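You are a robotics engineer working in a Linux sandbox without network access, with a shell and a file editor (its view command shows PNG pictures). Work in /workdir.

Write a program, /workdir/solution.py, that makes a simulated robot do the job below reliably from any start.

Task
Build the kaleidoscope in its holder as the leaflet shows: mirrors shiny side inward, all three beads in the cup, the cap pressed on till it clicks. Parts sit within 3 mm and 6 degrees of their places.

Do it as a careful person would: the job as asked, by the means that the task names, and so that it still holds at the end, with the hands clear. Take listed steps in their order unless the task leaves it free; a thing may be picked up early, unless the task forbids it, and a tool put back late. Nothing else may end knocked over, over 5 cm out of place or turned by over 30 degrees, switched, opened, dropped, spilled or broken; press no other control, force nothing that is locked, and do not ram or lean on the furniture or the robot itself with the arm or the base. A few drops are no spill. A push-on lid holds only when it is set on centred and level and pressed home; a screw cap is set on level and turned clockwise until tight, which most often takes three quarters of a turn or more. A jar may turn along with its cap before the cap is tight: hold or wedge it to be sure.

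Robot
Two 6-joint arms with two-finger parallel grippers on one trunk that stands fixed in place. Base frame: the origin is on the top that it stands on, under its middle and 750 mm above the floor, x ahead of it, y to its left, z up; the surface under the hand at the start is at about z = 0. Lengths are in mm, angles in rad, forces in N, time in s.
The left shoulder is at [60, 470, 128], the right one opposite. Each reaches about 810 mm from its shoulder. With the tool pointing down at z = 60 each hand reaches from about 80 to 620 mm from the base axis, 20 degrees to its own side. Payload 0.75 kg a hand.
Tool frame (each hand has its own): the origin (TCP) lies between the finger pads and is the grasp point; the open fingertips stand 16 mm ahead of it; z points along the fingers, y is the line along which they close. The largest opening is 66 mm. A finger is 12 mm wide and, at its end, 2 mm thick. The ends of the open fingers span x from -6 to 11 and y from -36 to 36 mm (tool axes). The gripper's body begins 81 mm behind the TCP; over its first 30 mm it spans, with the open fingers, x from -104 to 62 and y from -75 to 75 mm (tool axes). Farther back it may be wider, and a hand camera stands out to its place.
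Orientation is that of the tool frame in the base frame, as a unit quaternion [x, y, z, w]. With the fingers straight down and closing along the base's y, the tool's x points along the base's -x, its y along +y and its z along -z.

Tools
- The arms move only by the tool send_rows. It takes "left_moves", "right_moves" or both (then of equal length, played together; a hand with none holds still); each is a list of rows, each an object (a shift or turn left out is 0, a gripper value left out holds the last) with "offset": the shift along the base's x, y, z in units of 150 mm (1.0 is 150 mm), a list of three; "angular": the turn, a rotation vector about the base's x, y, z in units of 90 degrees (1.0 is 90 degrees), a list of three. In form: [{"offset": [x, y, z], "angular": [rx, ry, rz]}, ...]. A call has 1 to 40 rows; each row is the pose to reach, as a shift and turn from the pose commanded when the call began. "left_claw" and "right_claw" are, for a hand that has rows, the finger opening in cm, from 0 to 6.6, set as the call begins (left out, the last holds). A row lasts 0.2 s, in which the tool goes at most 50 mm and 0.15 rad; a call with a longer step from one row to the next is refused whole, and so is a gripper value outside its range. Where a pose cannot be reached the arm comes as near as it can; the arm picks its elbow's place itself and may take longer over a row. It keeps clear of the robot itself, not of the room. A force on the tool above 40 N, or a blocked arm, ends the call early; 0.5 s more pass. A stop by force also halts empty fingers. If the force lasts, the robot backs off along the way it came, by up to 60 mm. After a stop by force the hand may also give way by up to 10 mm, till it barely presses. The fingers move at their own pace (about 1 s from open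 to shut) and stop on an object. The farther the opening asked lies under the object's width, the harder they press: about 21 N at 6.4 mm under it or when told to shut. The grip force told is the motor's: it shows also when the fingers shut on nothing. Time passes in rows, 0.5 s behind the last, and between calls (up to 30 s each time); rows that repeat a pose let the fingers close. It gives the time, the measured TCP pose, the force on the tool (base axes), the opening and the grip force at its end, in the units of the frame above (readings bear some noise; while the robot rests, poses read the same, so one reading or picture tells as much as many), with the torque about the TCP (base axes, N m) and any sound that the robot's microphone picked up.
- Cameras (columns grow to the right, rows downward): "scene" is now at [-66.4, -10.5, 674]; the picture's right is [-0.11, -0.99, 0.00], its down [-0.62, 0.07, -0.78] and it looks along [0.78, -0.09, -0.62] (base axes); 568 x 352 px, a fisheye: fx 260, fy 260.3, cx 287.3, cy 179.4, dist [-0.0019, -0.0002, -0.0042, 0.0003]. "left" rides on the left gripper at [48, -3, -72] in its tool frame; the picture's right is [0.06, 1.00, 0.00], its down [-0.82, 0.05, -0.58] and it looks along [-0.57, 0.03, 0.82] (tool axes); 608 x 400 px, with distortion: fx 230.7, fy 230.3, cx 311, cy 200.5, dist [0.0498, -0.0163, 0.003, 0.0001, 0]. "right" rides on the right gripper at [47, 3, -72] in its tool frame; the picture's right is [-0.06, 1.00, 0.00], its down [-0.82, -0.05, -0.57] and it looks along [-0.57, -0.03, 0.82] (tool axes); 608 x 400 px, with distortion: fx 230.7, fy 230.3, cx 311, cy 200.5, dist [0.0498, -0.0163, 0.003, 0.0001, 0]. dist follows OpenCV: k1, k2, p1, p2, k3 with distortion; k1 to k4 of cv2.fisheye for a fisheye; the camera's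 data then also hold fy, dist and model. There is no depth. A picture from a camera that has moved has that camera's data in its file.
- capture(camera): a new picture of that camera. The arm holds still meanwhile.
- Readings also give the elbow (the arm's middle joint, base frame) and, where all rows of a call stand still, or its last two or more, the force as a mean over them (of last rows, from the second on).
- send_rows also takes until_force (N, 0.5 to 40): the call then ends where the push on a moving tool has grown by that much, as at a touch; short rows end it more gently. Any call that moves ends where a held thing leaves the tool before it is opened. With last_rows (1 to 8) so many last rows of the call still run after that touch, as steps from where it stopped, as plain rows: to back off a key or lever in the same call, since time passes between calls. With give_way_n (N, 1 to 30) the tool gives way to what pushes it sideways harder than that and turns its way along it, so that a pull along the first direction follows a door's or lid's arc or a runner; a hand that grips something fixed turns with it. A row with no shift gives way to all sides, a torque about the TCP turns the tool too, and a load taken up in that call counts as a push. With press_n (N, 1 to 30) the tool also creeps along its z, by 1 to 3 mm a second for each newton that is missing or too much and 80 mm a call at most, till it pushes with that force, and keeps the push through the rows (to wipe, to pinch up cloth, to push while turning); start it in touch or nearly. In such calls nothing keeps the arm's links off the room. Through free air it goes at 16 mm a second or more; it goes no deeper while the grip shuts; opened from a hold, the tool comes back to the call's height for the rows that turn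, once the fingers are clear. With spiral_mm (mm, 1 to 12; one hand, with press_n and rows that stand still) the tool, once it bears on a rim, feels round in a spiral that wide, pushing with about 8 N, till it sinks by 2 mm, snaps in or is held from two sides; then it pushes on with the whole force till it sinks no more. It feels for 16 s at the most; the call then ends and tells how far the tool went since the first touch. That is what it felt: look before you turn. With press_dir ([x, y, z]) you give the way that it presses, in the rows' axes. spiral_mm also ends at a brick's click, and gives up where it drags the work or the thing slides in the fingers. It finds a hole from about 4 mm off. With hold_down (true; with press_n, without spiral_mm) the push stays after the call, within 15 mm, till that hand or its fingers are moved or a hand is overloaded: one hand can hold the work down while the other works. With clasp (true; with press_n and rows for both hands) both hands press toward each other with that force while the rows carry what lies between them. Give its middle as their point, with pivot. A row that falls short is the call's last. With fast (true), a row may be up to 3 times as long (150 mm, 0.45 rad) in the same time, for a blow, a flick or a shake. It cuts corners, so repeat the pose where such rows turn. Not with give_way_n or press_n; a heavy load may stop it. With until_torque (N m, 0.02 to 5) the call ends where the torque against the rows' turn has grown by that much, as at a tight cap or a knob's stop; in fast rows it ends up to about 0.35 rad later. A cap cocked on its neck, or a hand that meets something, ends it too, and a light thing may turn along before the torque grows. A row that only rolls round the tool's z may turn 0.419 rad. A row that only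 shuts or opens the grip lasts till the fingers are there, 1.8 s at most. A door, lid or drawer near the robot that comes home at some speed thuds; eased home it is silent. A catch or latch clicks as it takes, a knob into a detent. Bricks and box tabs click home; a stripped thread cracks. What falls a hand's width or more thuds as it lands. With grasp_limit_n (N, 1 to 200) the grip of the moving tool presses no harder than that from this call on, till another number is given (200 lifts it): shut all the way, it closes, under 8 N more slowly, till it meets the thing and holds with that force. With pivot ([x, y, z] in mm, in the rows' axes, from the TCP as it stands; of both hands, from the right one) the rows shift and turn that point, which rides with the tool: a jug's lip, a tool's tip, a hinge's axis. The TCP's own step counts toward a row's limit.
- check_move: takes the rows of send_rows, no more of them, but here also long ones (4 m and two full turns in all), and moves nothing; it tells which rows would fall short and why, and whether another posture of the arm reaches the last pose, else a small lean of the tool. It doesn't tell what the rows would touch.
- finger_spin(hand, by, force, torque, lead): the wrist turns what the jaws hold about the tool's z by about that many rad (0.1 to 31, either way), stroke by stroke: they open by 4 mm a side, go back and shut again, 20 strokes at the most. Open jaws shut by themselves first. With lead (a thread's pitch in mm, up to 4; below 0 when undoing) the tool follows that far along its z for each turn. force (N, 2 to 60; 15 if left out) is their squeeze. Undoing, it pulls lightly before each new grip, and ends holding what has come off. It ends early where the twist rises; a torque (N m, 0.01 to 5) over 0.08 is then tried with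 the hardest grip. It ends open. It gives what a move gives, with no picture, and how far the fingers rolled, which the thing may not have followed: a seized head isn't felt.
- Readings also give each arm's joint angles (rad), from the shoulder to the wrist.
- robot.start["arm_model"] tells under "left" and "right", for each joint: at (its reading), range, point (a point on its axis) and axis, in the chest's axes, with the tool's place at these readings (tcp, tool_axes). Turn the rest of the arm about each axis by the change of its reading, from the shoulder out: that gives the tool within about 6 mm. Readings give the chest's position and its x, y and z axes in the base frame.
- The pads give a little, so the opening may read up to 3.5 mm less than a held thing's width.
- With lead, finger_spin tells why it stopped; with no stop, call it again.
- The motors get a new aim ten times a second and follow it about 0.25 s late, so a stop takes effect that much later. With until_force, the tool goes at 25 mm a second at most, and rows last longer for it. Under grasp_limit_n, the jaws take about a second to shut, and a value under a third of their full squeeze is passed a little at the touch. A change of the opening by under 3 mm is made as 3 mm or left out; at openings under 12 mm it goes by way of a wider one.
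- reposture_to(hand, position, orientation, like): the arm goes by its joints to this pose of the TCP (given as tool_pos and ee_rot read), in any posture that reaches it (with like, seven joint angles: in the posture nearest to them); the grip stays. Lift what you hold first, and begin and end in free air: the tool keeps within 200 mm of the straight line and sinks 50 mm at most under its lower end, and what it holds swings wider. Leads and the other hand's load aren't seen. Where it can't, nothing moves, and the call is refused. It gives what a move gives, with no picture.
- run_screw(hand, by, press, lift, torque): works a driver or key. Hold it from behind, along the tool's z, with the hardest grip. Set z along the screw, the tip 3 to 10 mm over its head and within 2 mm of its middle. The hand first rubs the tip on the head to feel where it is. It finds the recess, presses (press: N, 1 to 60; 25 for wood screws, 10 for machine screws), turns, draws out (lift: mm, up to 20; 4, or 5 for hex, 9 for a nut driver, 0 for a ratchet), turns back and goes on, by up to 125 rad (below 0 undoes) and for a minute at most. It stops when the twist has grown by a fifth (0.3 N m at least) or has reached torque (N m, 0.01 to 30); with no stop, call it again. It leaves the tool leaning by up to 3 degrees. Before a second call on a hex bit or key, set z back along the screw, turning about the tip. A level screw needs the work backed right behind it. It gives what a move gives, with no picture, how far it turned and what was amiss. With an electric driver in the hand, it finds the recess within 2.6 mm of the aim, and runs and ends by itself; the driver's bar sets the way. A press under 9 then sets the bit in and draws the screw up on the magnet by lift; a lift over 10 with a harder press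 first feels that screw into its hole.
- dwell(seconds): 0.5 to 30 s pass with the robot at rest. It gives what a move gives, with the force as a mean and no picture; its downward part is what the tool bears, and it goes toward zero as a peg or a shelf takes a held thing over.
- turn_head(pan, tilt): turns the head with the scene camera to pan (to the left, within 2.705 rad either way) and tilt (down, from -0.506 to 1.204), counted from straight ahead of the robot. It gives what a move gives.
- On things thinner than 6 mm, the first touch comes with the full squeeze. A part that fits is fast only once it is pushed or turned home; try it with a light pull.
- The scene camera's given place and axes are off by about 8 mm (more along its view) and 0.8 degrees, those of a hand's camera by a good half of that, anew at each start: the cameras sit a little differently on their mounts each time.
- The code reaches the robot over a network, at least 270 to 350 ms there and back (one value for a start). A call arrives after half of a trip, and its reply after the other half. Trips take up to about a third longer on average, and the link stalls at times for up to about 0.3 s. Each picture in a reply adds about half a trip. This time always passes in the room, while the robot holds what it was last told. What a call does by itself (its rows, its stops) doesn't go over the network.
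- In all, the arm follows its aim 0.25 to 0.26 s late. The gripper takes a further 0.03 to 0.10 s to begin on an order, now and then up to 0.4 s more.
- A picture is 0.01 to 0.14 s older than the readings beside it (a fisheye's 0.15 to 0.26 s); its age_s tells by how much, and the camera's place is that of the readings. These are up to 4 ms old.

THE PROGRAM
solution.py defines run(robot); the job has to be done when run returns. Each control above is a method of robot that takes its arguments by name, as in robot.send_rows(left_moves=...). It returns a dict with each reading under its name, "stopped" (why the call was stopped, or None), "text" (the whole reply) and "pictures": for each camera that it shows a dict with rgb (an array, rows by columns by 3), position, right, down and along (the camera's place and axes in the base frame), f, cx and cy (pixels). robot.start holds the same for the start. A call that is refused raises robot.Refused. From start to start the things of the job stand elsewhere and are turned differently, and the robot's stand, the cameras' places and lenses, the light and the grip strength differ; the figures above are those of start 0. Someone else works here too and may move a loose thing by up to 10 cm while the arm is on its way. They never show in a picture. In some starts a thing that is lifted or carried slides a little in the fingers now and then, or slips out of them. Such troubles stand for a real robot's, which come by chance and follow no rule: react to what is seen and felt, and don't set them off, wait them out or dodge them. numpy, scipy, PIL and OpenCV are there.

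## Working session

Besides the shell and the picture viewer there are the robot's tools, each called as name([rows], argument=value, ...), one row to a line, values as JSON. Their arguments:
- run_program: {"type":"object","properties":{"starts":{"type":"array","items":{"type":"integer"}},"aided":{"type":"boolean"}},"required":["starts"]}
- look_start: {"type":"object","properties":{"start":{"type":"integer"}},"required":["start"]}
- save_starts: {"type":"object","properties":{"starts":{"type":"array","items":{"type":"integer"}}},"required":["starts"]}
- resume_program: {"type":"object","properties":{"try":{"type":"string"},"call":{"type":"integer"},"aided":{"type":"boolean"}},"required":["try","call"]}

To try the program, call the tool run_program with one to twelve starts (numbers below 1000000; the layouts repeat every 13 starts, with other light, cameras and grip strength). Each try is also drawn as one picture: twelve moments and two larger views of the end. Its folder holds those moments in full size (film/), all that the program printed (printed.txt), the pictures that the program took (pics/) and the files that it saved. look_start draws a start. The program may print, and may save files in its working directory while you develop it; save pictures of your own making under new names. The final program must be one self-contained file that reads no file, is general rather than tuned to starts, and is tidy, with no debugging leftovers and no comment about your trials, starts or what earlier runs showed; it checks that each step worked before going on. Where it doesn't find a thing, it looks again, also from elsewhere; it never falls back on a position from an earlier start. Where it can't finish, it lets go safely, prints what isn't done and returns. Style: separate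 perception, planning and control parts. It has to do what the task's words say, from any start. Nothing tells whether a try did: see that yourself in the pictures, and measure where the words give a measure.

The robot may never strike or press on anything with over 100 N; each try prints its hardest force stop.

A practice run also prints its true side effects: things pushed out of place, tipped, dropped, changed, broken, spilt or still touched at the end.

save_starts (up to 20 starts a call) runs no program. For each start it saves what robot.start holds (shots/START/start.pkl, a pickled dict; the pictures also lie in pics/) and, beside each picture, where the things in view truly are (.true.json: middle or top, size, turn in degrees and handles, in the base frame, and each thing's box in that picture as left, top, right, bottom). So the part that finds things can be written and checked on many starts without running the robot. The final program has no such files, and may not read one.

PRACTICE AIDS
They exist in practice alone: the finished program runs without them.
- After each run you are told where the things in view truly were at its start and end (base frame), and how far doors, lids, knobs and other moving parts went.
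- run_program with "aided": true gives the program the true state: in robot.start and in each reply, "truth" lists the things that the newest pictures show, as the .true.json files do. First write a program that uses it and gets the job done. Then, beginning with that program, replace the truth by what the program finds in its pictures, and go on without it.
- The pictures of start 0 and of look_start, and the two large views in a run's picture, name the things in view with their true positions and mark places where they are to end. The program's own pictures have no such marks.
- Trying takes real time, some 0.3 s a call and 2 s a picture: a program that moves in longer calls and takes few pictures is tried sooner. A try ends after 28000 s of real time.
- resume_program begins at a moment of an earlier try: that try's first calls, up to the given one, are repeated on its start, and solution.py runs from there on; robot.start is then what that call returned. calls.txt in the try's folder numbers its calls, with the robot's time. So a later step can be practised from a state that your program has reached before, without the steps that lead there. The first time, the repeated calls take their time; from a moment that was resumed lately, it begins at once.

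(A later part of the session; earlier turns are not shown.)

```bash
cd /workdir; ls; wc -l src/*; cat src/a_head.py src/b_geometry.py
```

```text
__pycache__
build.py
dbg.py
dev1.py
devtail.py
lg.py
lib.py
mont.py
old
pics
runs
shots
solution.py
src
start0
t1.py
t2.py
t3.py
t4.py
tab.py
tr.py
v
   38 src/a_head.py
  223 src/b_geometry.py
  240 src/c_views.py
  117 src/d_calibration.py
  154 src/f_space.py
  222 src/g_plans.py
  168 src/h_control.py
 1162 total
"""Builds the kaleidoscope: three mirrors, the collar, the cup, three beads and the cap.

All planning is done in the board's frame: the origin lies on the table under the tube's
axis, x points away from the robot, z up. Lengths are in mm, poses are 4 x 4 matrices.
Both arms are calibrated against the board from their own pictures while they work.
"""
import itertools
from collections import namedtuple

import cv2
import numpy as np
from scipy.spatial.transform import Rotation

# ======================================================================================
# The kit
# ======================================================================================

BOARD_X, BOARD_Y, BOARD_TOP = (-110.0, 230.0), (-400.0, 400.0), 9.0
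LABEL_X, LABEL_Y = (199.7, 223.3), (-76.0, 76.0)
RINGS, RING_RADIUS, RING_TOP = ((60.0, 170.3), (60.0, 220.3), (60.0, 270.3)), 7.3, 12.0
HOLDER_RADIUS, HOLDER_TOP = 40.0, 43.0
TUBE_RADIUS, TUBE_BORE, TUBE_TOP = 25.0, 22.0, 141.0
STANDS = ((-11.0, -170.0), (-11.0, -230.0), (-11.0, -290.0))
MIRROR_SIZE = np.array([2.0, 30.0, 116.0])
SLOT_FACINGS, SLOT_APOTHEM, SEATED_TOP = (-60.0, 60.0, 180.0), 11.7, 128.0
LEAFLET_WIDTH, LEAFLET_HEIGHT, LEAFLET_LEAN = 420.0, 265.0, 25.0
BEADS = ('red bead', 'yellow bead', 'green bead')
BEAD_RADIUS = 8.0
RADIUS = {'collar': 29.5, 'cup': 25.0, 'cap': 29.0, **dict.fromkeys(BEADS, BEAD_RADIUS)}
HEIGHT = {'collar': 22.0, 'cup': 35.0, 'cap': 41.0, **dict.fromkeys(BEADS, 2 * BEAD_RADIUS)}

DEBUG = 1  #D
SIDES = {'left': 1, 'right': -1}
FULL_OPENING = 66.0


class Trouble(Exception):
    """A step did not work out."""
# ======================================================================================
# Geometry and kinematics
# ======================================================================================

X, Y, Z = np.eye(3)


def unit(vector):
    return vector / (np.linalg.norm(vector, axis=-1, keepdims=True) + 1e-12)


def ramp(value, low, high):
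    """Goes from 0 at low to 1 at high."""
    return np.clip((value - low) / (high - low), 0, 1)


def shift(offset):
    offset = np.asarray(offset, float)
    pose = np.tile(np.eye(4), offset.shape[:-1] + (1, 1))
    pose[..., :3, 3] = offset
    return pose


def about(axis, angle):
    """The turn about the coordinate axis of that number."""
    cos, sin = np.cos(angle), np.sin(angle)
    pose = np.tile(np.eye(4), np.shape(angle) + (1, 1))
    i, j = (axis + 1) % 3, (axis + 2) % 3
    pose[..., i, i], pose[..., i, j], pose[..., j, i], pose[..., j, j] = cos, -sin, sin, cos
    return pose


def yawed(degrees):
    return about(2, np.radians(degrees))


def from_twist(twist):
    """The pose of a shift and a rotation vector."""
    twist = np.asarray(twist, float)
    pose = shift(twist[..., :3])
    turn = Rotation.from_rotvec(twist[..., 3:].reshape(-1, 3)).as_matrix()
    pose[..., :3, :3] = turn.reshape(twist.shape[:-1] + (3, 3))
    return pose


def to_twist(pose):
    turn = Rotation.from_matrix(pose[..., :3, :3].reshape(-1, 3, 3)).as_rotvec()
    return np.concatenate([pose[..., :3, 3], turn.reshape(pose.shape[:-2] + (3,))], -1)


def inverse(pose):
    return np.linalg.inv(pose)


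def place(pose, points):
    """Carries points (n x 3) by one pose or by many."""
    return points @ np.swapaxes(pose[..., :3, :3], -1, -2) + pose[..., None, :3, 3]


def origin(pose):
    return pose[..., :3, 3]


def tilt_of(pose):
    """Degrees between a pose's z and the vertical."""
    return np.degrees(np.arccos(np.clip(pose[..., 2, 2], -1, 1)))


def pointing(heading, lean, roll=0.0):
    """Turn of a tool whose fingers lean from straight down toward a heading (degrees)."""
    return yawed(heading) @ about(1, np.pi - np.radians(lean)) @ yawed(roll)


def grid(*axes):
    """All combinations of the values, one array for each axis."""
    return [values.ravel() for values in np.meshgrid(*axes, indexing='ij')]


JOINT_AXES = (2, 1, 1, 0, 1, 0)
UPPER_ARM, FOREARM, HAND = np.array([59.55, 0.0, 300.0]), 300.0, 199.7
LINK_SHIFTS = shift([0 * X, 0 * X, UPPER_ARM, 0 * X, FOREARM * X, 0 * X])
WRIST_TO_TOOL = shift(HAND * X) @ about(1, np.pi / 2)
STRAIGHT_ELBOW = -np.arctan2(UPPER_ARM[2], UPPER_ARM[0])
LINK_WEIGHTS = np.array([0.0, 7.8, 4.9, 2.9, 2.0, 6.9])


def link_frames(joints):
    """The frames of the six links and of the tool, seen from the shoulder."""
    frames, frame = [], np.eye(4)
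    for i, axis in enumerate(JOINT_AXES):
        frame = frame @ LINK_SHIFTS[i] @ about(axis, joints[..., i])
        frames.append(frame)
    return np.stack(frames + [frame @ WRIST_TO_TOOL], -3)


def forward(joints):
    return link_frames(joints)[..., -1, :, :]


def joint_axes(frames):
    return np.stack([frames[..., i, :3, axis] for i, axis in enumerate(JOINT_AXES)], -2)


def jacobian(joints, point=None):
    """Shift of a point on the tool and turn of the tool for each joint (6 x 6)."""
    frames = link_frames(joints)
    spot = origin(frames[-1]) if point is None else place(frames[-1], point[None])[0]
    axes = joint_axes(frames)
    return np.vstack([np.cross(axes, spot - origin(frames[:6])).T, axes.T])


def gravity_torques(joints):
    """The arm's weight on each joint, in N m."""
    frames = link_frames(joints)
    points = origin(frames)
    middles = (points[..., :-1, :] + points[..., 1:, :]) / 2
    beyond = np.triu(np.ones((6, 6))) * LINK_WEIGHTS
    moments = beyond @ middles - beyond.sum(1)[:, None] * points[..., :6, :]
    return (np.cross(moments, -Z) * joint_axes(frames)).sum(-1) / 1000


def backward(pose):
    """Joint angles for a tool pose, elbow up and wrist bent down; NaN out of reach."""
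    wrist = origin(pose) - HAND * pose[..., :3, 2]
    upper, span = np.linalg.norm(UPPER_ARM), np.linalg.norm(wrist, axis=-1)
    rise = np.arcsin(wrist[..., 2] / span)
    with np.errstate(invalid='ignore'):
        at_shoulder = np.arccos((upper ** 2 + span ** 2 - FOREARM ** 2) / (2 * upper * span))
        at_wrist = np.arccos((FOREARM ** 2 + span ** 2 - upper ** 2) / (2 * FOREARM * span))
    waist = np.arctan2(wrist[..., 1], wrist[..., 0])
    shoulder = -STRAIGHT_ELBOW - rise - at_shoulder
    elbow = at_wrist - rise - shoulder
    rest = about(1, -shoulder - elbow) @ about(2, -waist) @ pose @ about(1, -np.pi / 2)
    return np.stack([waist, shoulder, elbow,
                     np.arctan2(rest[..., 1, 0], -rest[..., 2, 0]),
                     np.arccos(np.clip(rest[..., 0, 0], -1, 1)),
                     np.arctan2(rest[..., 0, 1], rest[..., 0, 2])], -1)


def camera_pose(picture):
    """The pose that a picture gives for its camera: x right, y down, z along the view."""
    pose = shift(picture['position'])
    axes = np.column_stack([picture['right'], picture['down'], picture['along']])
    pose[:3, :3] = Rotation.from_matrix(axes).as_matrix()
    return pose


class ArmModel:
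    """One arm's kinematics, with the errors that make its true pose differ from the reading."""

    LIVE = [0, 1, 3, 4, 5, 6]
    BASE, OFFSETS, FLEX, MOUNT, LENS = (slice(0, 6), slice(6, 12), slice(12, 18),
                                        slice(18, 24), slice(24, 27))
    SPREAD = np.array([12, 12, 3, 0.008, 0.008, 0.02,
                       0.012, 0.012, 0.012, 0.045, 0.045, 0.045,
                       1e-6, 0.004, 0.005, 0.01, 0.012, 1e-6,
                       4, 4, 4, 0.006, 0.006, 0.006,
                       0.004, 0.7, 0.7])

    def __init__(self, start, side):
        data = start['arm_model'][side]
        self.side = side
        self.shoulder = shift(np.array(start['chest position']) + data['point'][1])
        tool = shift(np.array(data['tcp']) - data['point'][1])
        tool[:3, :3] = Rotation.from_matrix(np.transpose(data['tool_axes'])).as_matrix()
        joints = backward(tool)
        given_axes = np.array(data['axis'])[self.LIVE]
        self.signs = np.sign((joint_axes(link_frames(joints)) * given_axes).sum(1))
        self.zeros = joints - self.signs * np.array(data['at'])[self.LIVE]
        ranges = self.signs[:, None] * np.array(data['range'])[self.LIVE] + self.zeros[:, None]
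        self.low = np.maximum(ranges.min(1) + 0.03, [-2, -2, STRAIGHT_ELBOW + 0.2, -1.9, 0.3, -4])
        self.high = np.minimum(ranges.max(1) - 0.03, [2, 2, 2, 1.9, 3, 4])
        tool = self.shoulder @ forward(self.read(start))
        self.given_mount = inverse(tool) @ camera_pose(start['pictures'][side])
        self.base = self.shoulder
        self.errors = np.zeros(len(self.SPREAD))

    def read(self, reply):
        """Joint angles from a reply, sharpened by its finer reading of the tool's place."""
        joints = self.signs * np.array(reply[f'{self.side}_joint angles'])[self.LIVE] + self.zeros
        miss = reply[f'{self.side}_tool_pos'] - origin(self.shoulder @ forward(joints))
        lever = jacobian(joints)[:3]
        return joints + lever.T @ np.linalg.solve(lever @ lever.T + 1e5 * np.eye(3), miss)

    def read_picture(self, picture):
        """Joint angles at which a picture of this arm's camera was taken."""
        return backward(inverse(self.shoulder) @ camera_pose(picture) @ inverse(self.given_mount))

    def as_read(self, joints):
        return [float(angle) for angle in np.insert((joints - self.zeros) * self.signs, 2, 0)]

    def bend(self, joints, errors):
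        return errors[..., self.OFFSETS] + errors[..., self.FLEX] * gravity_torques(joints)

    def frames(self, joints):
        """True poses of the links and the tool."""
        base = self.base @ from_twist(self.errors[self.BASE])
        return base @ link_frames(joints + self.bend(joints, self.errors))

    def tool(self, joints):
        return self.frames(joints)[..., -1, :, :]

    def mount(self, errors=None):
        """True pose of the camera on the tool."""
        errors = self.errors if errors is None else errors
        return self.given_mount @ from_twist(errors[..., self.MOUNT])

    def camera(self, joints, errors=None):
        errors = self.errors if errors is None else errors
        base = self.base @ from_twist(errors[..., self.BASE])
        return base @ forward(joints + self.bend(joints, errors)) @ self.mount(errors)

    def solve(self, pose):
        """Joint readings at which the tool truly has this pose; NaN where there are none."""
        true = backward(inverse(self.base @ from_twist(self.errors[self.BASE])) @ pose)
        joints = true - self.bend(true - self.errors[self.OFFSETS], self.errors)
        with np.errstate(invalid='ignore'):
            within = ((joints >= self.low) & (joints <= self.high)).all(-1)
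        return np.where(within[..., None], joints, np.nan)

    def room(self, joints):
        """Radians left to the nearest joint limit."""
        return np.minimum(joints - self.low, self.high - joints).min(-1)
```

```bash
cd /workdir; cat src/c_views.py src/d_calibration.py
```

```text
# ======================================================================================
# Perception: pictures and edges
# ======================================================================================
# Colours are logarithms of red, green and blue relative to the grey board. An edge test
# rates, from 0 to 1, the pair of colours found inside and outside of a model's edge.

Edge = namedtuple('Edge', 'points tangents outward test')
Match = namedtuple('Match', 'points pixels normals misses expected')


def warmth(colour):
    return colour[..., 0] - colour[..., 2]


def redness(colour):
    return colour[..., 0] - colour[..., 1]


def greenness(colour):
    return colour[..., 1] - np.maximum(colour[..., 0], (colour[..., 0] + colour[..., 2]) / 2)


def yellowness(colour):
    return np.minimum(colour[..., 0], colour[..., 1]) - colour[..., 2]


def blueness(colour):
    return colour[..., 2] - (colour[..., 0] + colour[..., 1]) / 2


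def lightness(colour):
    return colour.max(-1)


def lit(colour):
    return ramp(lightness(colour), -1.1, -0.75)


def greyish(colour):
    return lit(colour) * ramp(np.ptp(colour, axis=-1), 0.42, 0.27)


def warm_on_board(inner, outer):
    return ramp(warmth(inner) - warmth(outer), 0.03, 0.13) * greyish(outer) * lit(inner)


def board_on_table(inner, outer):
    return warm_on_board(outer, inner) * ramp(redness(outer), 0.6, 0.4)


def wood_on_board(inner, outer):
    return warm_on_board(inner, outer) * ramp(redness(inner), 0.7, 0.5)


def tube_edge(inner, outer):
    return ramp(blueness(inner), 0.2, 0.4) * ramp(blueness(outer), 0.25, 0.15) * lit(outer)


def finger_edge(inner, outer):
    return ramp(lightness(outer) - lightness(inner), 0.4, 0.7) * ramp(lightness(inner), -0.5, -0.8)


def straight_edge(start, end, outward, test, step):
    start, end = np.asarray(start, float), np.asarray(end, float)
    count = max(2, int(np.linalg.norm(end - start) / step))
    points = start + (np.arange(count)[:, None] + 0.5) / count * (end - start)
    return Edge(points, np.tile(unit(end - start), (count, 1)), np.tile(outward, (count, 1)), test)


def rectangle_edges(xs, ys, z, test, step):
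    sides = [straight_edge([x, ys[0], z], [x, ys[1], z], way * X, test, step)
             for x, way in zip(xs, (-1, 1))]
    return sides + [straight_edge([xs[0], y, z], [xs[1], y, z], way * Y, test, step)
                    for y, way in zip(ys, (-1, 1))]


def circle_edge(radius, z, test, count=48, inward=False):
    angles = np.arange(count) * 2 * np.pi / count
    radial = np.column_stack([np.cos(angles), np.sin(angles), 0 * angles])
    return Edge(radius * radial + z * Z, np.cross(Z, radial), -radial if inward else radial, test)


def part_of(edge, keep):
    return Edge(edge.points[keep], edge.tangents[keep], edge.outward[keep], edge.test)


def carried(pose, edge):
    turn = pose[:3, :3].T
    return Edge(place(pose, edge.points), edge.tangents @ turn, edge.outward @ turn, edge.test)


def facing(edge, eye):
    return ((eye - edge.points) * edge.outward).sum(1) > 0


def rim_outline(eye, radius, z, way, test, count=48):
    """The part of a cylinder's top (way 1) or bottom (way -1) rim that bounds its image."""
    rim = circle_edge(radius, z, test, count)
    keep = facing(rim, eye) != (way * (eye[2] - z) > 0)
    return part_of(rim._replace(outward=rim.outward + way * Z), keep)


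def side_outlines(eye, radius, low, high, test, step=4.0):
    """The two straight lines that bound a cylinder's image."""
    distance = np.hypot(eye[0], eye[1])
    if distance < 1.2 * radius:
        return []
    angles = np.arctan2(eye[1], eye[0]) + np.array([1, -1]) * np.arccos(radius / distance)
    ways = np.column_stack([np.cos(angles), np.sin(angles), 0 * angles])
    return [straight_edge(radius * way + low * Z, radius * way + high * Z, way, test, step)
            for way in ways]


def cylinder_outline(eye, radius, low, high, test, count=48):
    return [rim_outline(eye, radius, high, 1, test, count),
            rim_outline(eye, radius, low, -1, test, count),
            *side_outlines(eye, radius, low, high, test)]


class View:
    """A picture together with the pose and the lens of its camera."""

    def __init__(self, picture, pose, lens=(0.0, 0.0, 0.0)):
        self.rgb = picture['rgb'].astype(np.float32)
        self.fisheye = picture['model'] == 'fisheye'
        self.distortion = np.array(picture['dist'], float)
        self.focal = np.array([picture['f'], picture['fy']])
        self.centre = np.array([picture['cx'], picture['cy']])
        self.pose, self.lens = pose, np.array(lens, float)
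        self.grey = np.median(self.rgb.reshape(-1, 3), 0) + 1

    def eye(self, frame=None):
        """Where the camera is, seen from a frame."""
        return origin(self.pose if frame is None else inverse(frame) @ self.pose)

    def project(self, points):
        local = (points - origin(self.pose)) @ self.pose[:3, :3]
        flat = local[..., :2] / np.maximum(local[..., 2:], 1e-3)
        square = (flat ** 2).sum(-1, keepdims=True) + 1e-12
        if self.fisheye:
            angle = np.arctan(np.sqrt(square))
            stretch = np.polyval([*self.distortion[::-1], 1], angle ** 2)
            bent = flat * angle * stretch / np.sqrt(square)
        else:
            k1, k2, p1, p2 = self.distortion[:4]
            square = np.minimum(square, 3)
            bent = (flat * (1 + k1 * square + k2 * square ** 2 + 2 * (flat @ [[p2], [p1]]))
                    + square * [p2, p1])
        return bent * self.focal * (1 + self.lens[0]) + self.centre + self.lens[1:]

    def sees(self, points, border=4):
        local = unit((points - origin(self.pose)) @ self.pose[:3, :3])
        pixels = self.project(points)
        size = np.array(self.rgb.shape[1::-1])
        within = ((pixels > border) & (pixels < size - 1 - border)).all(-1)
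        return within & (local[..., 2] > (0.3 if self.fisheye else 0.51))

    def sample(self, pixels, image=None):
        """Values of the picture, or of an image of its size, at pixels of any shape."""
        image = self.rgb if image is None else image
        flat = np.clip(pixels.reshape(-1, 2), -9, 9999).astype(np.float32)
        padded = np.pad(flat, ((0, -len(flat) % 512 + 512), (0, 0))).reshape(-1, 512, 2)
        values = cv2.remap(image, padded, None, cv2.INTER_LINEAR, borderMode=cv2.BORDER_REPLICATE)
        values = values.reshape(-1, *image.shape[2:])[:len(flat)]
        return values.reshape(pixels.shape[:-1] + image.shape[2:])

    def colour(self, rgb):
        return np.log(rgb / self.grey + 0.03)

    def colour_at(self, points):
        return self.colour(self.sample(self.project(points)))

    def balance(self):
        """Takes the board, where it is not in the sun, for grey; says whether any of it shows."""
        x, y = grid(np.linspace(BOARD_X[0] + 10, BOARD_X[1] - 10, 40),
                    np.linspace(BOARD_Y[0] + 10, BOARD_Y[1] - 10, 90))
        points = np.column_stack([x, y, np.full(len(x), BOARD_TOP)])
        rgb = self.sample(self.project(points[self.sees(points)])) + 1
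        colour = np.log(rgb)
        bright = lightness(colour) > np.percentile(np.log(self.rgb.max(2) + 1), 90) - 1.1
        plain = bright & (np.ptp(colour, axis=1) < 0.5)
        if plain.sum() < 15:
            return False
        plain &= np.abs(warmth(colour) - np.percentile(warmth(colour[plain]), 25)) < 0.08
        if plain.any():
            self.grey = np.median(rgb[plain], 0)
        return bool(plain.any())

    def trace(self, edge, reach):
        """Looks for a model's edge up to reach pixels to either side of where it should be."""
        edge = part_of(edge, self.sees(edge.points))
        pixels = self.project(edge.points)
        along = unit(self.project(edge.points + 0.1 * edge.tangents) - pixels)
        normals = along[:, ::-1] * [1, -1]
        outward = self.project(edge.points + 0.1 * edge.outward) - pixels
        normals *= np.sign((outward * normals).sum(1, keepdims=True))
        steps = np.arange(-reach - 3, reach + 3.01, 0.5)
        across = pixels[:, None] + steps[:, None] * normals[:, None]
        rgb = np.mean([self.sample(across + side * along[:, None]) for side in (-1, 0, 1)], 0)
        colour = self.colour(rgb)
        slope = np.linalg.norm((rgb[:, 4:] - rgb[:, :-4]) / self.grey, axis=2)[:, 2:-2]
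        before, here, after = slope[:, :-2], slope[:, 1:-1], slope[:, 2:]
        rating = edge.test(colour[:, :-10], colour[:, 10:])
        offsets = steps[5:-5]
        score = ((here >= before) & (here > after)) * np.minimum(here, 0.3) * rating
        score *= np.exp(-0.5 * (offsets / (reach + 1)) ** 2)
        best = np.arange(len(pixels)), score.argmax(1)
        curve = np.minimum(before[best] - 2 * here[best] + after[best], -1e-6)
        misses = offsets[best[1]] + 0.25 * (before[best] - after[best]) / curve
        found = (score[best] > 0.025) & (rating[best] > 0.25)
        return Match(edge.points[found], pixels[found], normals[found], misses[found], len(pixels))

    def match(self, edges, reach):
        matches = [self.trace(edge, reach) for edge in edges]
        columns = list(zip(*matches))
        return Match(*map(np.concatenate, columns[:4]), sum(columns[4]))

    def sensitivity(self, match, frame):
        """How far matched points move across their edges as a frame carries them (n x 6)."""
        moved = self.project(match.points[:, None] + 0.01 * frame[:3, :3].T) - match.pixels[:, None]
        slopes = (moved * match.normals[:, None]).sum(2) / 0.01
        return np.hstack([slopes, np.cross(place(inverse(frame), match.points), slopes)])


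def robust_step(slopes, misses, prior, current, noise):
    """The change of the unknowns that explains most misses, and what the misses tell of them."""
    step = np.zeros(len(current))
    for scale in noise * np.array([3, 2, 1, 1]):
        weights = 1 / (scale ** 2 + (misses - slopes @ step) ** 2)
        information = slopes.T @ (slopes * weights[:, None])
        step = np.linalg.solve(information + prior, slopes.T @ (weights * misses) - prior @ current)
    return step, information


def narrowing(reach):
    """Search ranges in pixels for the rounds of a fit."""
    reaches = [2, 2]
    while reaches[0] < reach:
        reaches.insert(0, int(np.ceil(reaches[0] * 1.6)))
    return reaches
# ======================================================================================
# Perception: where the cameras and the arms truly are
# ======================================================================================

FINGER_LINES = (([8.82, 2.14, 16], [16.16, 17.83, -20], [1, 0.5, 0]),
                ([-1.57, -0.03, 16], [-14.48, 3.59, -20], [-1, -1, 0]))


def landmarks(eye):
    """Edges of everything that is fixed on the board."""
    edges = rectangle_edges(BOARD_X, BOARD_Y, BOARD_TOP, board_on_table, 10)
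    edges += rectangle_edges(LABEL_X, LABEL_Y, BOARD_TOP, warm_on_board, 8)
    for x, y in RINGS:
        ring = cylinder_outline(eye - [x, y, 0], RING_RADIUS, BOARD_TOP, RING_TOP, wood_on_board, 10)
        edges += [carried(shift([x, y, 0]), edge) for edge in ring[:2]]
    edges += cylinder_outline(eye, HOLDER_RADIUS, BOARD_TOP, HOLDER_TOP, wood_on_board, 36)
    edges += side_outlines(eye, TUBE_RADIUS, 70, TUBE_TOP, tube_edge, 6)
    return edges + [rim_outline(eye, TUBE_RADIUS, TUBE_TOP, 1, tube_edge)]


def finger_edges(opening):
    edges = []
    for (tip, root, outward), way in itertools.product(FINGER_LINES, (1, -1)):
        ends = (np.array([tip, root]) + opening / 2 * Y) * [1, way, 1]
        edge = straight_edge(*ends, np.multiply(outward, [1, way, 1]), finger_edge, 2.5)
        edges.append(part_of(edge, slice(1, None)))
    return edges


def locate_camera(view, model, covariance, reach):
    """Moves a view's pose and lens until the model's edges fit.

    Returns what the edges alone say, as an information matrix and the offset from the
    fitted pose and lens that they would favour, and how many of them fit.
    """
    pose, lens, prior, change = view.pose, view.lens, np.linalg.inv(covariance), np.zeros(9)
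    for pixels in narrowing(reach):
        match = view.match(model(view.eye()), pixels)
        spread = ((match.pixels - view.centre) * match.normals).sum(1)
        slopes = np.column_stack([-view.sensitivity(match, view.pose), spread, match.normals])
        step, information = robust_step(slopes, match.misses, prior, change, max(0.5, pixels / 7))
        change += step
        view.pose, view.lens = pose @ from_twist(change[:6]), lens + change[6:]
    information = information / 2 + 1e-3 * prior
    favoured = np.linalg.solve(information, prior @ change / 2)
    return information, favoured, int((np.abs(match.misses - slopes @ step) < 0.8).sum())


class Calibration:
    """Fits one arm's errors to all that its camera has seen of the board and of its fingers."""

    Sighting = namedtuple('Sighting', 'joints pose lens favoured information')
    UNMODELLED = np.diag(np.array([0.3, 0.3, 0.3, 0.001, 0.001, 0.001, 1e-5, 1e-3, 1e-3]) ** 2)

    def __init__(self, model):
        self.model, self.sightings = model, []
        self.covariance = np.diag(model.SPREAD ** 2)

    def linearised(self, joints, pose, lens):
        """Offset of the modelled camera from a pose and lens, and its slope over the errors.

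        Without joints the pose is that of the camera on the tool.
        """
        model, steps = self.model, 1e-3 * self.model.SPREAD
        errors = model.errors + np.vstack([0 * steps, np.diag(steps)])
        cameras = model.mount(errors) if joints is None else model.camera(joints, errors)
        offsets = np.hstack([to_twist(inverse(pose) @ cameras), errors[:, model.LENS] - lens])
        return offsets[0], (offsets[1:] - offsets[0]).T / steps

    def sight(self, picture, joints, model, grey=None):
        """Fits the picture's camera to a model's edges, starting where it is believed to be."""
        arm = self.model
        pose = arm.mount() if joints is None else arm.camera(joints)
        view = View(picture, pose, arm.errors[arm.LENS])
        if grey is not None:
            view.grey = grey
        elif not view.balance():
            return view, 0
        slopes = self.linearised(joints, pose, view.lens)[1]
        covariance = slopes @ self.covariance @ slopes.T + 2 * self.UNMODELLED
        doubt = np.sqrt(np.diag(covariance))
        reach = 2.5 * view.focal[0] * (doubt[:2].max() / (90 if joints is None else 300)
                                       + doubt[3:5].max())
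        information, favoured, count = locate_camera(view, model, covariance, min(reach, 30))
        if joints is not None: print('  sight', arm.side, 'reach %.1f' % reach, count, to_twist(inverse(pose) @ view.pose) * [1, 1, 1, 57, 57, 57]) if DEBUG > 1 else 0  #D
        if count < 20:
            view.pose, view.lens = pose, arm.errors[arm.LENS]
            return view, count
        information = np.linalg.inv(np.linalg.inv(information) + self.UNMODELLED)
        self.sightings.append(self.Sighting(joints, view.pose, view.lens, favoured, information))
        self.refit()
        return view, count

    def look(self, picture, opening=None):
        """Takes in a picture and returns it as a located view; opening is that of empty fingers."""
        joints = self.model.read_picture(picture)
        if opening is not None:
            rough = View(picture, self.model.camera(joints))
            if rough.balance():
                self.sight(picture, None, lambda eye: finger_edges(opening), rough.grey)
        view, view.support = self.sight(picture, joints, landmarks)
        return view

    def refit(self):
        """One robust Gauss-Newton step over all sightings."""
        model = self.model
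        prior = np.diag(model.SPREAD ** -2.0)
        curvature, gradient = prior.copy(), prior @ model.errors
        for seen in self.sightings:
            offset, slopes = self.linearised(seen.joints, seen.pose, seen.lens)
            cost = offset @ seen.information @ offset
            weight = 1.0 if seen is self.sightings[-1] else 1 / (1 + cost / 25)
            pull = weight * slopes.T @ seen.information
            curvature += pull @ slopes
            gradient += pull @ (offset - seen.favoured)
        self.covariance = np.linalg.inv(curvature)
        model.errors = model.errors - self.covariance @ gradient
```

```bash
cd /workdir; cat src/f_space.py src/g_plans.py
```

```text
# ======================================================================================
# Planning: free space and routes
# ======================================================================================
# An arm is a set of balls, each with the gap that it needs. A clearance is the smallest
# ratio of true gap to needed gap: 1 is comfortable, 0 is a touch.

Obstacle = namedtuple('Obstacle', 'pose half round')
Load = namedtuple('Load', 'name pose')

# x, y (outward from the pad), z, radius, needed gap
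FINGER_BALLS = np.array([[3.4 + x, y, z, radius, need]
                         for spread, y, z, radius, need in ((4, 1, 15, 1.3, 3), (5, 2.2, 10, 2.4, 3),
                                                            (6, 4, 3, 4, 4), (7.5, 6, -7, 6.5, 4),
                                                            (9.5, 9, -20, 9.5, 5), (16, 11, -38, 13, 6),
                                                            (16, 12, -58, 15, 8))
                         for x in (-spread, 0, spread)])
BODY_BALLS = np.array([[x, y, -88, 18, 12] for x in (-15, 20) for y in range(-60, 61, 24)]
                      + [[49, y, -77, 20, 9] for y in (-12, 12)]
                      + [[x, 0, -104, 30, 12] for x in (-80, -45)]
                      + [[0, 0, z, 38, 12] for z in (-125, -160, -200)], float)
UPPER_ARM_BALLS = np.array([[0, 0, z, 30, 15] for z in range(90, 301, 35)], float)
FOREARM_BALLS = np.array([[x, 0, 0, 34, 15] for x in range(0, 281, 40)], float)
FINGERTIPS = 18
TRAVEL_GAP = 18.0
JOINT_LEVERS = np.array([600.0, 600.0, 450.0, 200.0, 230.0, 110.0])


def hand_balls(opening):
    fingers = (FINGER_BALLS + [0, opening / 2, 0, 0, 0])[:, None] * [[1] * 5, [1, -1, 1, 1, 1]]
    return np.vstack([fingers.reshape(-1, 5), BODY_BALLS])


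def part_shape(name, pose):
    if name.startswith('mirror'):
        return Obstacle(pose, MIRROR_SIZE / 2, False)
    return Obstacle(pose, np.array([RADIUS[name], RADIUS[name], HEIGHT[name] / 2]), True)


def load_balls(load):
    half = part_shape(*load).half
    radius = np.clip(half.min(), 6, 11)
    axes = [np.linspace(-inner, inner, int(2 * inner / radius / 1.5) + 2)
            for inner in np.maximum(half - radius, 0)]
    points = np.unique(np.column_stack(grid(*axes)), axis=0)
    return np.column_stack([place(load.pose, points), np.tile([radius, 3], (len(points), 1))])


def upright_cylinder(x, y, radius, top):
    return Obstacle(shift([x, y, top / 2]), np.array([radius, radius, top / 2]), True)


def gaps(points, obstacle):
    """Signed distances from points to an obstacle."""
    local = np.abs((points - origin(obstacle.pose)) @ obstacle.pose[:3, :3])
    if obstacle.round:
        local = np.stack([np.hypot(local[..., 0], local[..., 1]), local[..., 2]], -1)
    beyond = local - (obstacle.half[1:] if obstacle.round else obstacle.half)
    return np.linalg.norm(np.maximum(beyond, 0), axis=-1) + np.minimum(beyond.max(-1), 0)


def arm_balls(model, joints, opening, load=None):
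    """Centres (... x n x 3), radii and needed gaps of an arm's balls."""
    frames = model.frames(joints)
    hand = hand_balls(opening) if load is None else np.vstack([hand_balls(opening), load_balls(load)])
    groups = ((6, hand), (2, FOREARM_BALLS), (1, UPPER_ARM_BALLS))
    centres = [place(frames[..., link, :, :], balls[:, :3]) for link, balls in groups]
    sizes = np.vstack([balls[:, 3:] for _, balls in groups])
    return np.concatenate(centres, -2), sizes[:, 0], sizes[:, 1]


class Space:
    """Where one arm may be, with a given opening and load, among obstacles and the other arm."""

    ARM_TO_ARM = 40.0

    def __init__(self, model, obstacles, opening, load=None, other_arm=None):
        self.model, self.obstacles, self.opening, self.load = model, obstacles, opening, load
        self.other_arm = other_arm

    def clearance(self, joints, least_need=0.0):
        """Clearances of postures (n x 6); fingertips may touch the board unless on the move."""
        valid = ~np.isnan(joints).any(-1)
        result = np.full(valid.shape, -np.inf)
        if not valid.any():
            return result
        centres, radii, needs = arm_balls(self.model, joints[valid], self.opening, self.load)
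        nearest = centres[..., 2] - BOARD_TOP
        if not least_need:
            nearest[:, :FINGERTIPS] = np.inf
        for obstacle in self.obstacles:
            nearest = np.minimum(nearest, gaps(centres, obstacle))
        result[valid] = ((nearest - radii) / np.maximum(needs, least_need)).min(1)
        if self.other_arm is not None:
            theirs, their_radii = self.other_arm[0][::2], self.other_arm[1][::2]
            apart = np.linalg.norm(centres[:, ::2, None] - theirs, axis=-1)
            apart = (apart - radii[::2, None] - their_radii).min((1, 2))
            result[valid] = np.minimum(result[valid], apart / self.ARM_TO_ARM)
        return result

    def route(self, start, goal):
        """Corners of the shortest free path found between two postures, or None."""
        nodes = np.vstack([start, goal, self.detours(start, goal)])
        ends = self.clearance(nodes[:2], TRAVEL_GAP)
        lengths = np.linalg.norm((nodes[:, None] - nodes) * JOINT_LEVERS, axis=2)
        vias = range(2, len(nodes))
        paths = [(0, 1), *((0, i, 1) for i in vias),
                 *((0, i, j, 1) for i, j in itertools.permutations(vias, 2))]
        paths.sort(key=lambda path: lengths[path[:-1], path[1:]].sum() + 40 * len(path))
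        known = {}

        def free(i, j):
            if (i, j) not in known:
                known[i, j] = self.passable(nodes[i], nodes[j], nodes[:2], ends)
            return known[i, j]

        for path in paths:
            legs = list(zip(path, path[1:]))
            if free(*legs[0]) and free(*legs[-1]) and all(free(*leg) for leg in legs):
                return nodes[list(path)]
            if len(known) > 600:
                break
        return None

    def passable(self, first, last, ends, end_clearances):
        """Whether a leg is clear; near the path's ends it need only be as clear as they are."""
        count = int(np.linalg.norm((last - first) * JOINT_LEVERS) / 12) + 3
        joints = np.linspace(first, last, count)
        away = np.linalg.norm((joints[:, None] - ends) * JOINT_LEVERS, axis=2)
        wanted = np.minimum(1, (end_clearances - 0.15 + away / 250).min(1))
        if self.load is not None and self.load.name not in BEADS:
            tilts = tilt_of(self.model.tool(np.vstack([ends, joints])) @ self.load.pose)
            if tilts[2:].max() > tilts[:2].max() + 25:
                return False
        return bool((self.clearance(joints, TRAVEL_GAP) >= wanted).all())

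    def detours(self, start, goal):
        """Clear postures above, behind and between two postures."""
        tools = self.model.tool(np.array([start, goal]))
        poses = []
        for tool in tools:
            homeward = unit((origin(self.model.base) - origin(tool)) * [1, 1, 0])
            poses += [shift(up * Z + back * homeward) @ tool
                      for up in (0, 30, 70, 130, 200) for back in (0, 50, 120) if up or back]
        random = np.random.default_rng(0)
        headings = np.degrees(np.arctan2(tools[:, 1, 2], tools[:, 0, 2]))
        leans = 180 - tilt_of(tools)
        for _ in range(120):
            share = random.uniform()
            spot = share * origin(tools[0]) + (1 - share) * origin(tools[1]) + random.normal(0, 70, 3)
            spot[2] = random.uniform(180, 400)
            heading = np.dot([share, 1 - share], headings) + random.normal(0, 15)
            poses.append(shift(spot) @ pointing(heading, np.dot([share, 1 - share], leans)))
        joints = self.model.solve(np.array(poses))
        return joints[self.clearance(joints, TRAVEL_GAP) > 1][:70]
# ======================================================================================
# Planning: grasps, placements and viewpoints
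# ======================================================================================

Pick = namedtuple('Pick', 'score side tool opening')

FINGER_CORNER = np.array([8.4, 0.0, 16.0])
PAD = np.array([3.4, 0.0, 9.0])
APPROACH, LIFT, HOVER_GAP = 65.0, 35.0, 14.0
# Where the fingers' lowest corner takes a part: so far past its axis and above its underside.
GRIP = {'collar': (3.0, 5.0), 'cup': (3.0, 15.0), 'cap': (3.0, 19.0), 'mirror': (4.0, 101.0),
        **dict.fromkeys(BEADS, (0.5, 1.8))}
SEAT = {'collar': 76.0, 'cup': 150.0, 'cap': 152.0, **dict.fromkeys(BEADS, 172.0)}


def kind_of(name):
    return 'mirror' if name.startswith('mirror') else name


def height_of(name):
    return MIRROR_SIZE[2] if kind_of(name) == 'mirror' else HEIGHT[name]


def slot_pose(facing):
    """A seated mirror whose shiny side looks toward a heading."""
    return yawed(facing) @ shift([-SLOT_APOTHEM, 0, SEATED_TOP - MIRROR_SIZE[2] / 2])


def raised(pose, height):
    return shift(height * Z) @ pose


def backed_off(tool, distance):
    return tool @ shift(-distance * Z)


class Scene:
    """Where things are believed to be."""

    def __init__(self):
        self.parts, self.built, self.leaflet = {}, {}, None

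    def top(self):
        """Height of what has been built so far."""
        return max([TUBE_TOP] + [pose[2, 3] + height_of(name) / 2 for name, pose in self.built.items()])

    def obstacles(self, without=(), tube=True):
        things = [upright_cylinder(0, 0, HOLDER_RADIUS, HOLDER_TOP)]
        if tube:
            things.append(upright_cylinder(0, 0, TUBE_RADIUS, TUBE_TOP))
            things += [part_shape(name, pose) for name, pose in self.built.items()
                       if name in ('collar', 'cup', 'cap') and name not in without]
        things += [upright_cylinder(x, y, RING_RADIUS, RING_TOP) for x, y in RINGS]
        things += [Obstacle(shift([x, y, 15]), np.array([10.0, 21.0, 8.0]), False) for x, y in STANDS]
        things += [part_shape(name, pose) for name, pose in self.parts.items() if name not in without]
        if self.leaflet is not None:
            slope = self.leaflet @ about(1, -np.radians(LEAFLET_LEAN))
            length = LEAFLET_HEIGHT / np.cos(np.radians(LEAFLET_LEAN))
            things.append(Obstacle(slope @ shift([-4, 0, length / 2]),
                                   np.array([8, LEAFLET_WIDTH / 2 + 4, length / 2]), False))
            things.append(Obstacle(self.leaflet @ shift([-135, 0, 80]), np.array([60, 155, 80]), False))
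        return things


def rate(space, *tool_sets):
    """Scores for candidates, each of which has to take all its poses; -inf if one is not free."""
    postures = [space.model.solve(tools) for tools in tool_sets]
    reached = ~np.isnan(np.sum(postures, (0, 2)))
    postures = [np.where(reached[:, None], joints, np.nan) for joints in postures]
    clearance = np.min([space.clearance(joints) for joints in postures], 0)
    room = np.nan_to_num(np.min([space.model.room(joints) for joints in postures], 0))
    score = 1.5 * np.minimum(clearance, 1) + 0.3 * np.minimum(clearance, 2.5) + 4 * np.minimum(room, 0.28)
    return np.where(clearance > 0.15, score, -np.inf)


def grip_poses(name, headings, leans):
    """Tool poses in a part's frame for taking it from these sides."""
    past, above = GRIP[kind_of(name)]
    corner = yawed(headings) @ shift([past, 0, above - height_of(name) / 2])
    return corner @ pointing(0, leans) @ shift(-FINGER_CORNER)


def ways_in(scene, name, facing=None, spot=(0.0, 0.0)):
    """Candidate ways for a part onto the tube, as its poses above, halfway and on its seat.

    A round part may come with any turn. A mirror may start tipped in its own plane, about its
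    lower end, which shortens the reach. Each way comes with a cost.
    """
    half = height_of(name) / 2
    if facing is None:
        seats = shift([*spot, SEAT[name]]) @ yawed(np.arange(-180, 180, 5))
        rise = max(scene.top() + HOVER_GAP + half - SEAT[name], HOVER_GAP)
        return np.array([raised(seats, rise), raised(seats, rise / 2), seats]), 0.0
    tips = np.array([0, 2, -2, 4, -4, 6, -6, 9, -9])
    seats = np.tile(slot_pose(facing), (len(tips), 1, 1))
    rise = TUBE_TOP + HOVER_GAP + 2 * half - SEATED_TOP
    above = raised(seats, rise) @ shift(-half * Z) @ about(0, np.radians(tips)) @ shift(half * Z)
    return np.array([above, raised(seats, rise - 60), seats]), np.abs(tips) / 12


def tools_for(name, poses, held):
    """Tool poses that bring a held part to poses; a mirror only as deep as the fingers can go."""
    tools = poses @ inverse(held)
    if kind_of(name) == 'mirror':
        corner = place(tools, FINGER_CORNER[None])[..., 0, 2]
        tools = shift(np.multiply.outer(np.maximum(TUBE_TOP + 2.5 - corner, 0), Z)) @ tools
    return tools


def plan_placement(model, scene, name, held, facing=None, spot=(0.0, 0.0)):
    """Score and part poses of the best way in for a part that is held thus."""
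    ways, costs = ways_in(scene, name, facing, spot)
    width = 2 * RADIUS[name] if facing is None else 30.0
    space = Space(model, scene.obstacles(tube=False), min(width + 10, FULL_OPENING))
    scores = rate(space, *tools_for(name, ways, held)) - costs
    return scores.max(), ways[:, scores.argmax()]


def ready_pose(name, tool, share=1.0):
    """Where the hand waits before it takes a part, or a share of the way back there."""
    if kind_of(name) == 'mirror':
        return raised(tool, share * LIFT)
    return backed_off(tool, share * APPROACH)


def rate_picks(model, scene, name, tools, opening, without):
    space = Space(model, scene.obstacles(without), opening)
    return rate(space, tools, ready_pose(name, tools, 0.5), ready_pose(name, tools), raised(tools, LIFT))


def best_of(picks, name):
    best = max(picks, key=lambda pick: pick.score)
    if best.score == -np.inf:
        raise Trouble(f'there is no free way to take the {name}')
    return best


def plan_round_pick(models, scene, name, shunned=()):
    """The best way to take a round part such that the same hand can also put it on."""
    steps = np.arange(20, 53, 4)
    headings, leans = grid(np.arange(-120, 121, 8), steps)
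    tools = scene.parts[name] @ grip_poses(name, headings, leans)
    opening = 36.0 if name in BEADS else FULL_OPENING
    picks = []
    for model in models:
        placing = [plan_placement(model, scene, name, inverse(grip))[0]
                   for grip in grip_poses(name, 0 * steps, steps)]
        scores = rate_picks(model, scene, name, tools, opening, [name])
        scores += np.tile(placing, len(tools) // len(steps))
        radial = origin(scene.parts[name]) - origin(model.base)
        off_radial = np.abs(headings - np.degrees(np.arctan2(radial[1], radial[0])))
        scores -= np.abs(leans - 30) / 40 + off_radial / 150
        for earlier in shunned:
            scores -= 0.5 * (earlier.side == model.side) * (tools[:, :3, 2] @ earlier.tool[:3, 2] > 0.99)
        picks.append(Pick(scores.max(), model.side, tools[scores.argmax()], opening))
    return best_of(picks, name)


def plan_mirror_pick(models, scene, name, facing, gone=(), placings=None):
    """The best way to take a mirror, by its faces or its edges, for one slot."""
    leans = np.arange(20, 63, 2.5)
    picks, placings = [], {} if placings is None else placings
    for model, heading in itertools.product(models, (0, 90, 180, -90)):
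        grips = grip_poses(name, np.full(len(leans), heading), leans)
        by_faces = heading % 180 != 0
        tools, opening = scene.parts[name] @ grips, 30.0 if by_faces else 48.0
        scores = rate_picks(model, scene, name, tools, opening, [name, *gone])
        for i in np.flatnonzero(scores > -np.inf):
            key = model.side, heading, i, facing
            if key not in placings:
                placings[key] = plan_placement(model, scene, name, inverse(grips[i]), facing)[0]
            scores[i] += placings[key]
        scores += 0.3 * by_faces - np.abs(leans - 35) / 80
        picks.append(Pick(scores.max(), model.side, tools[scores.argmax()], opening))
    return max(picks, key=lambda pick: pick.score)


def plan_mirrors(models, scene, names, facings):
    """Which mirror to take next, and for which slot, so that the others can follow."""
    picks, placings = {}, {}

    def score(*step):
        if step not in picks:
            picks[step] = plan_mirror_pick(models, scene, *step, placings)
        return max(picks[step].score, -20)

    def worth(sequence):
        scores = [score(name, facing, frozenset(earlier for earlier, _ in sequence[:i]))
                  for i, (name, facing) in enumerate(sequence)]
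        return sum(scores) + min(scores) + 1e-3 * scores[0]

    sequences = [list(zip(order, slots)) for order in itertools.permutations(names)
                 for slots in itertools.permutations(facings)]
    if DEBUG > 1: print(max(sequences, key=worth))  #D
    return max(sequences, key=worth)[0]


def plan_view(space, target, distances, liking, rolls=(0, 45, -45, 90, -90, 135, -135, 165, -165)):
    """The posture that best shows a target to a hand's camera, above the gap between the fingers.

    liking rates the directions (n x 3) from the camera to the target.
    """
    headings, leans, rolls, distances = grid(np.arange(-150, 151, 12), np.arange(0, 81, 10),
                                             rolls, distances)
    turns, mount = pointing(headings, leans, rolls), space.model.mount()
    ways = (turns @ mount)[:, :3, :3] @ unit(np.array([0, -0.25, 1]))
    tools = shift(target - distances[:, None] * ways - turns[:, :3, :3] @ origin(mount)) @ turns
    joints = space.model.solve(tools)
    scores = liking(ways) - np.abs(rolls) / 900 - (distances - distances.min()) / 400
    scores = np.where(np.isnan(joints).any(1), -np.inf, scores)
    scores += 2 * np.minimum(np.nan_to_num(space.model.room(joints)), 0.15)
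    for batch in np.array_split(np.argsort(-scores), len(scores) // 60):
        free = batch[space.clearance(joints[batch], TRAVEL_GAP) > 1.3]
        if len(free):
            return joints[free[0]]
    raise Trouble(f'the {space.model.side} camera cannot get a view of a place')


def toward(heading, dip):
    """A liking for views toward a heading and so many degrees below the level."""
    way = pointing(heading, 90 - dip)[:3, 2]
    return lambda ways: -2 * np.arccos(np.clip(ways @ way, -1, 1))
```

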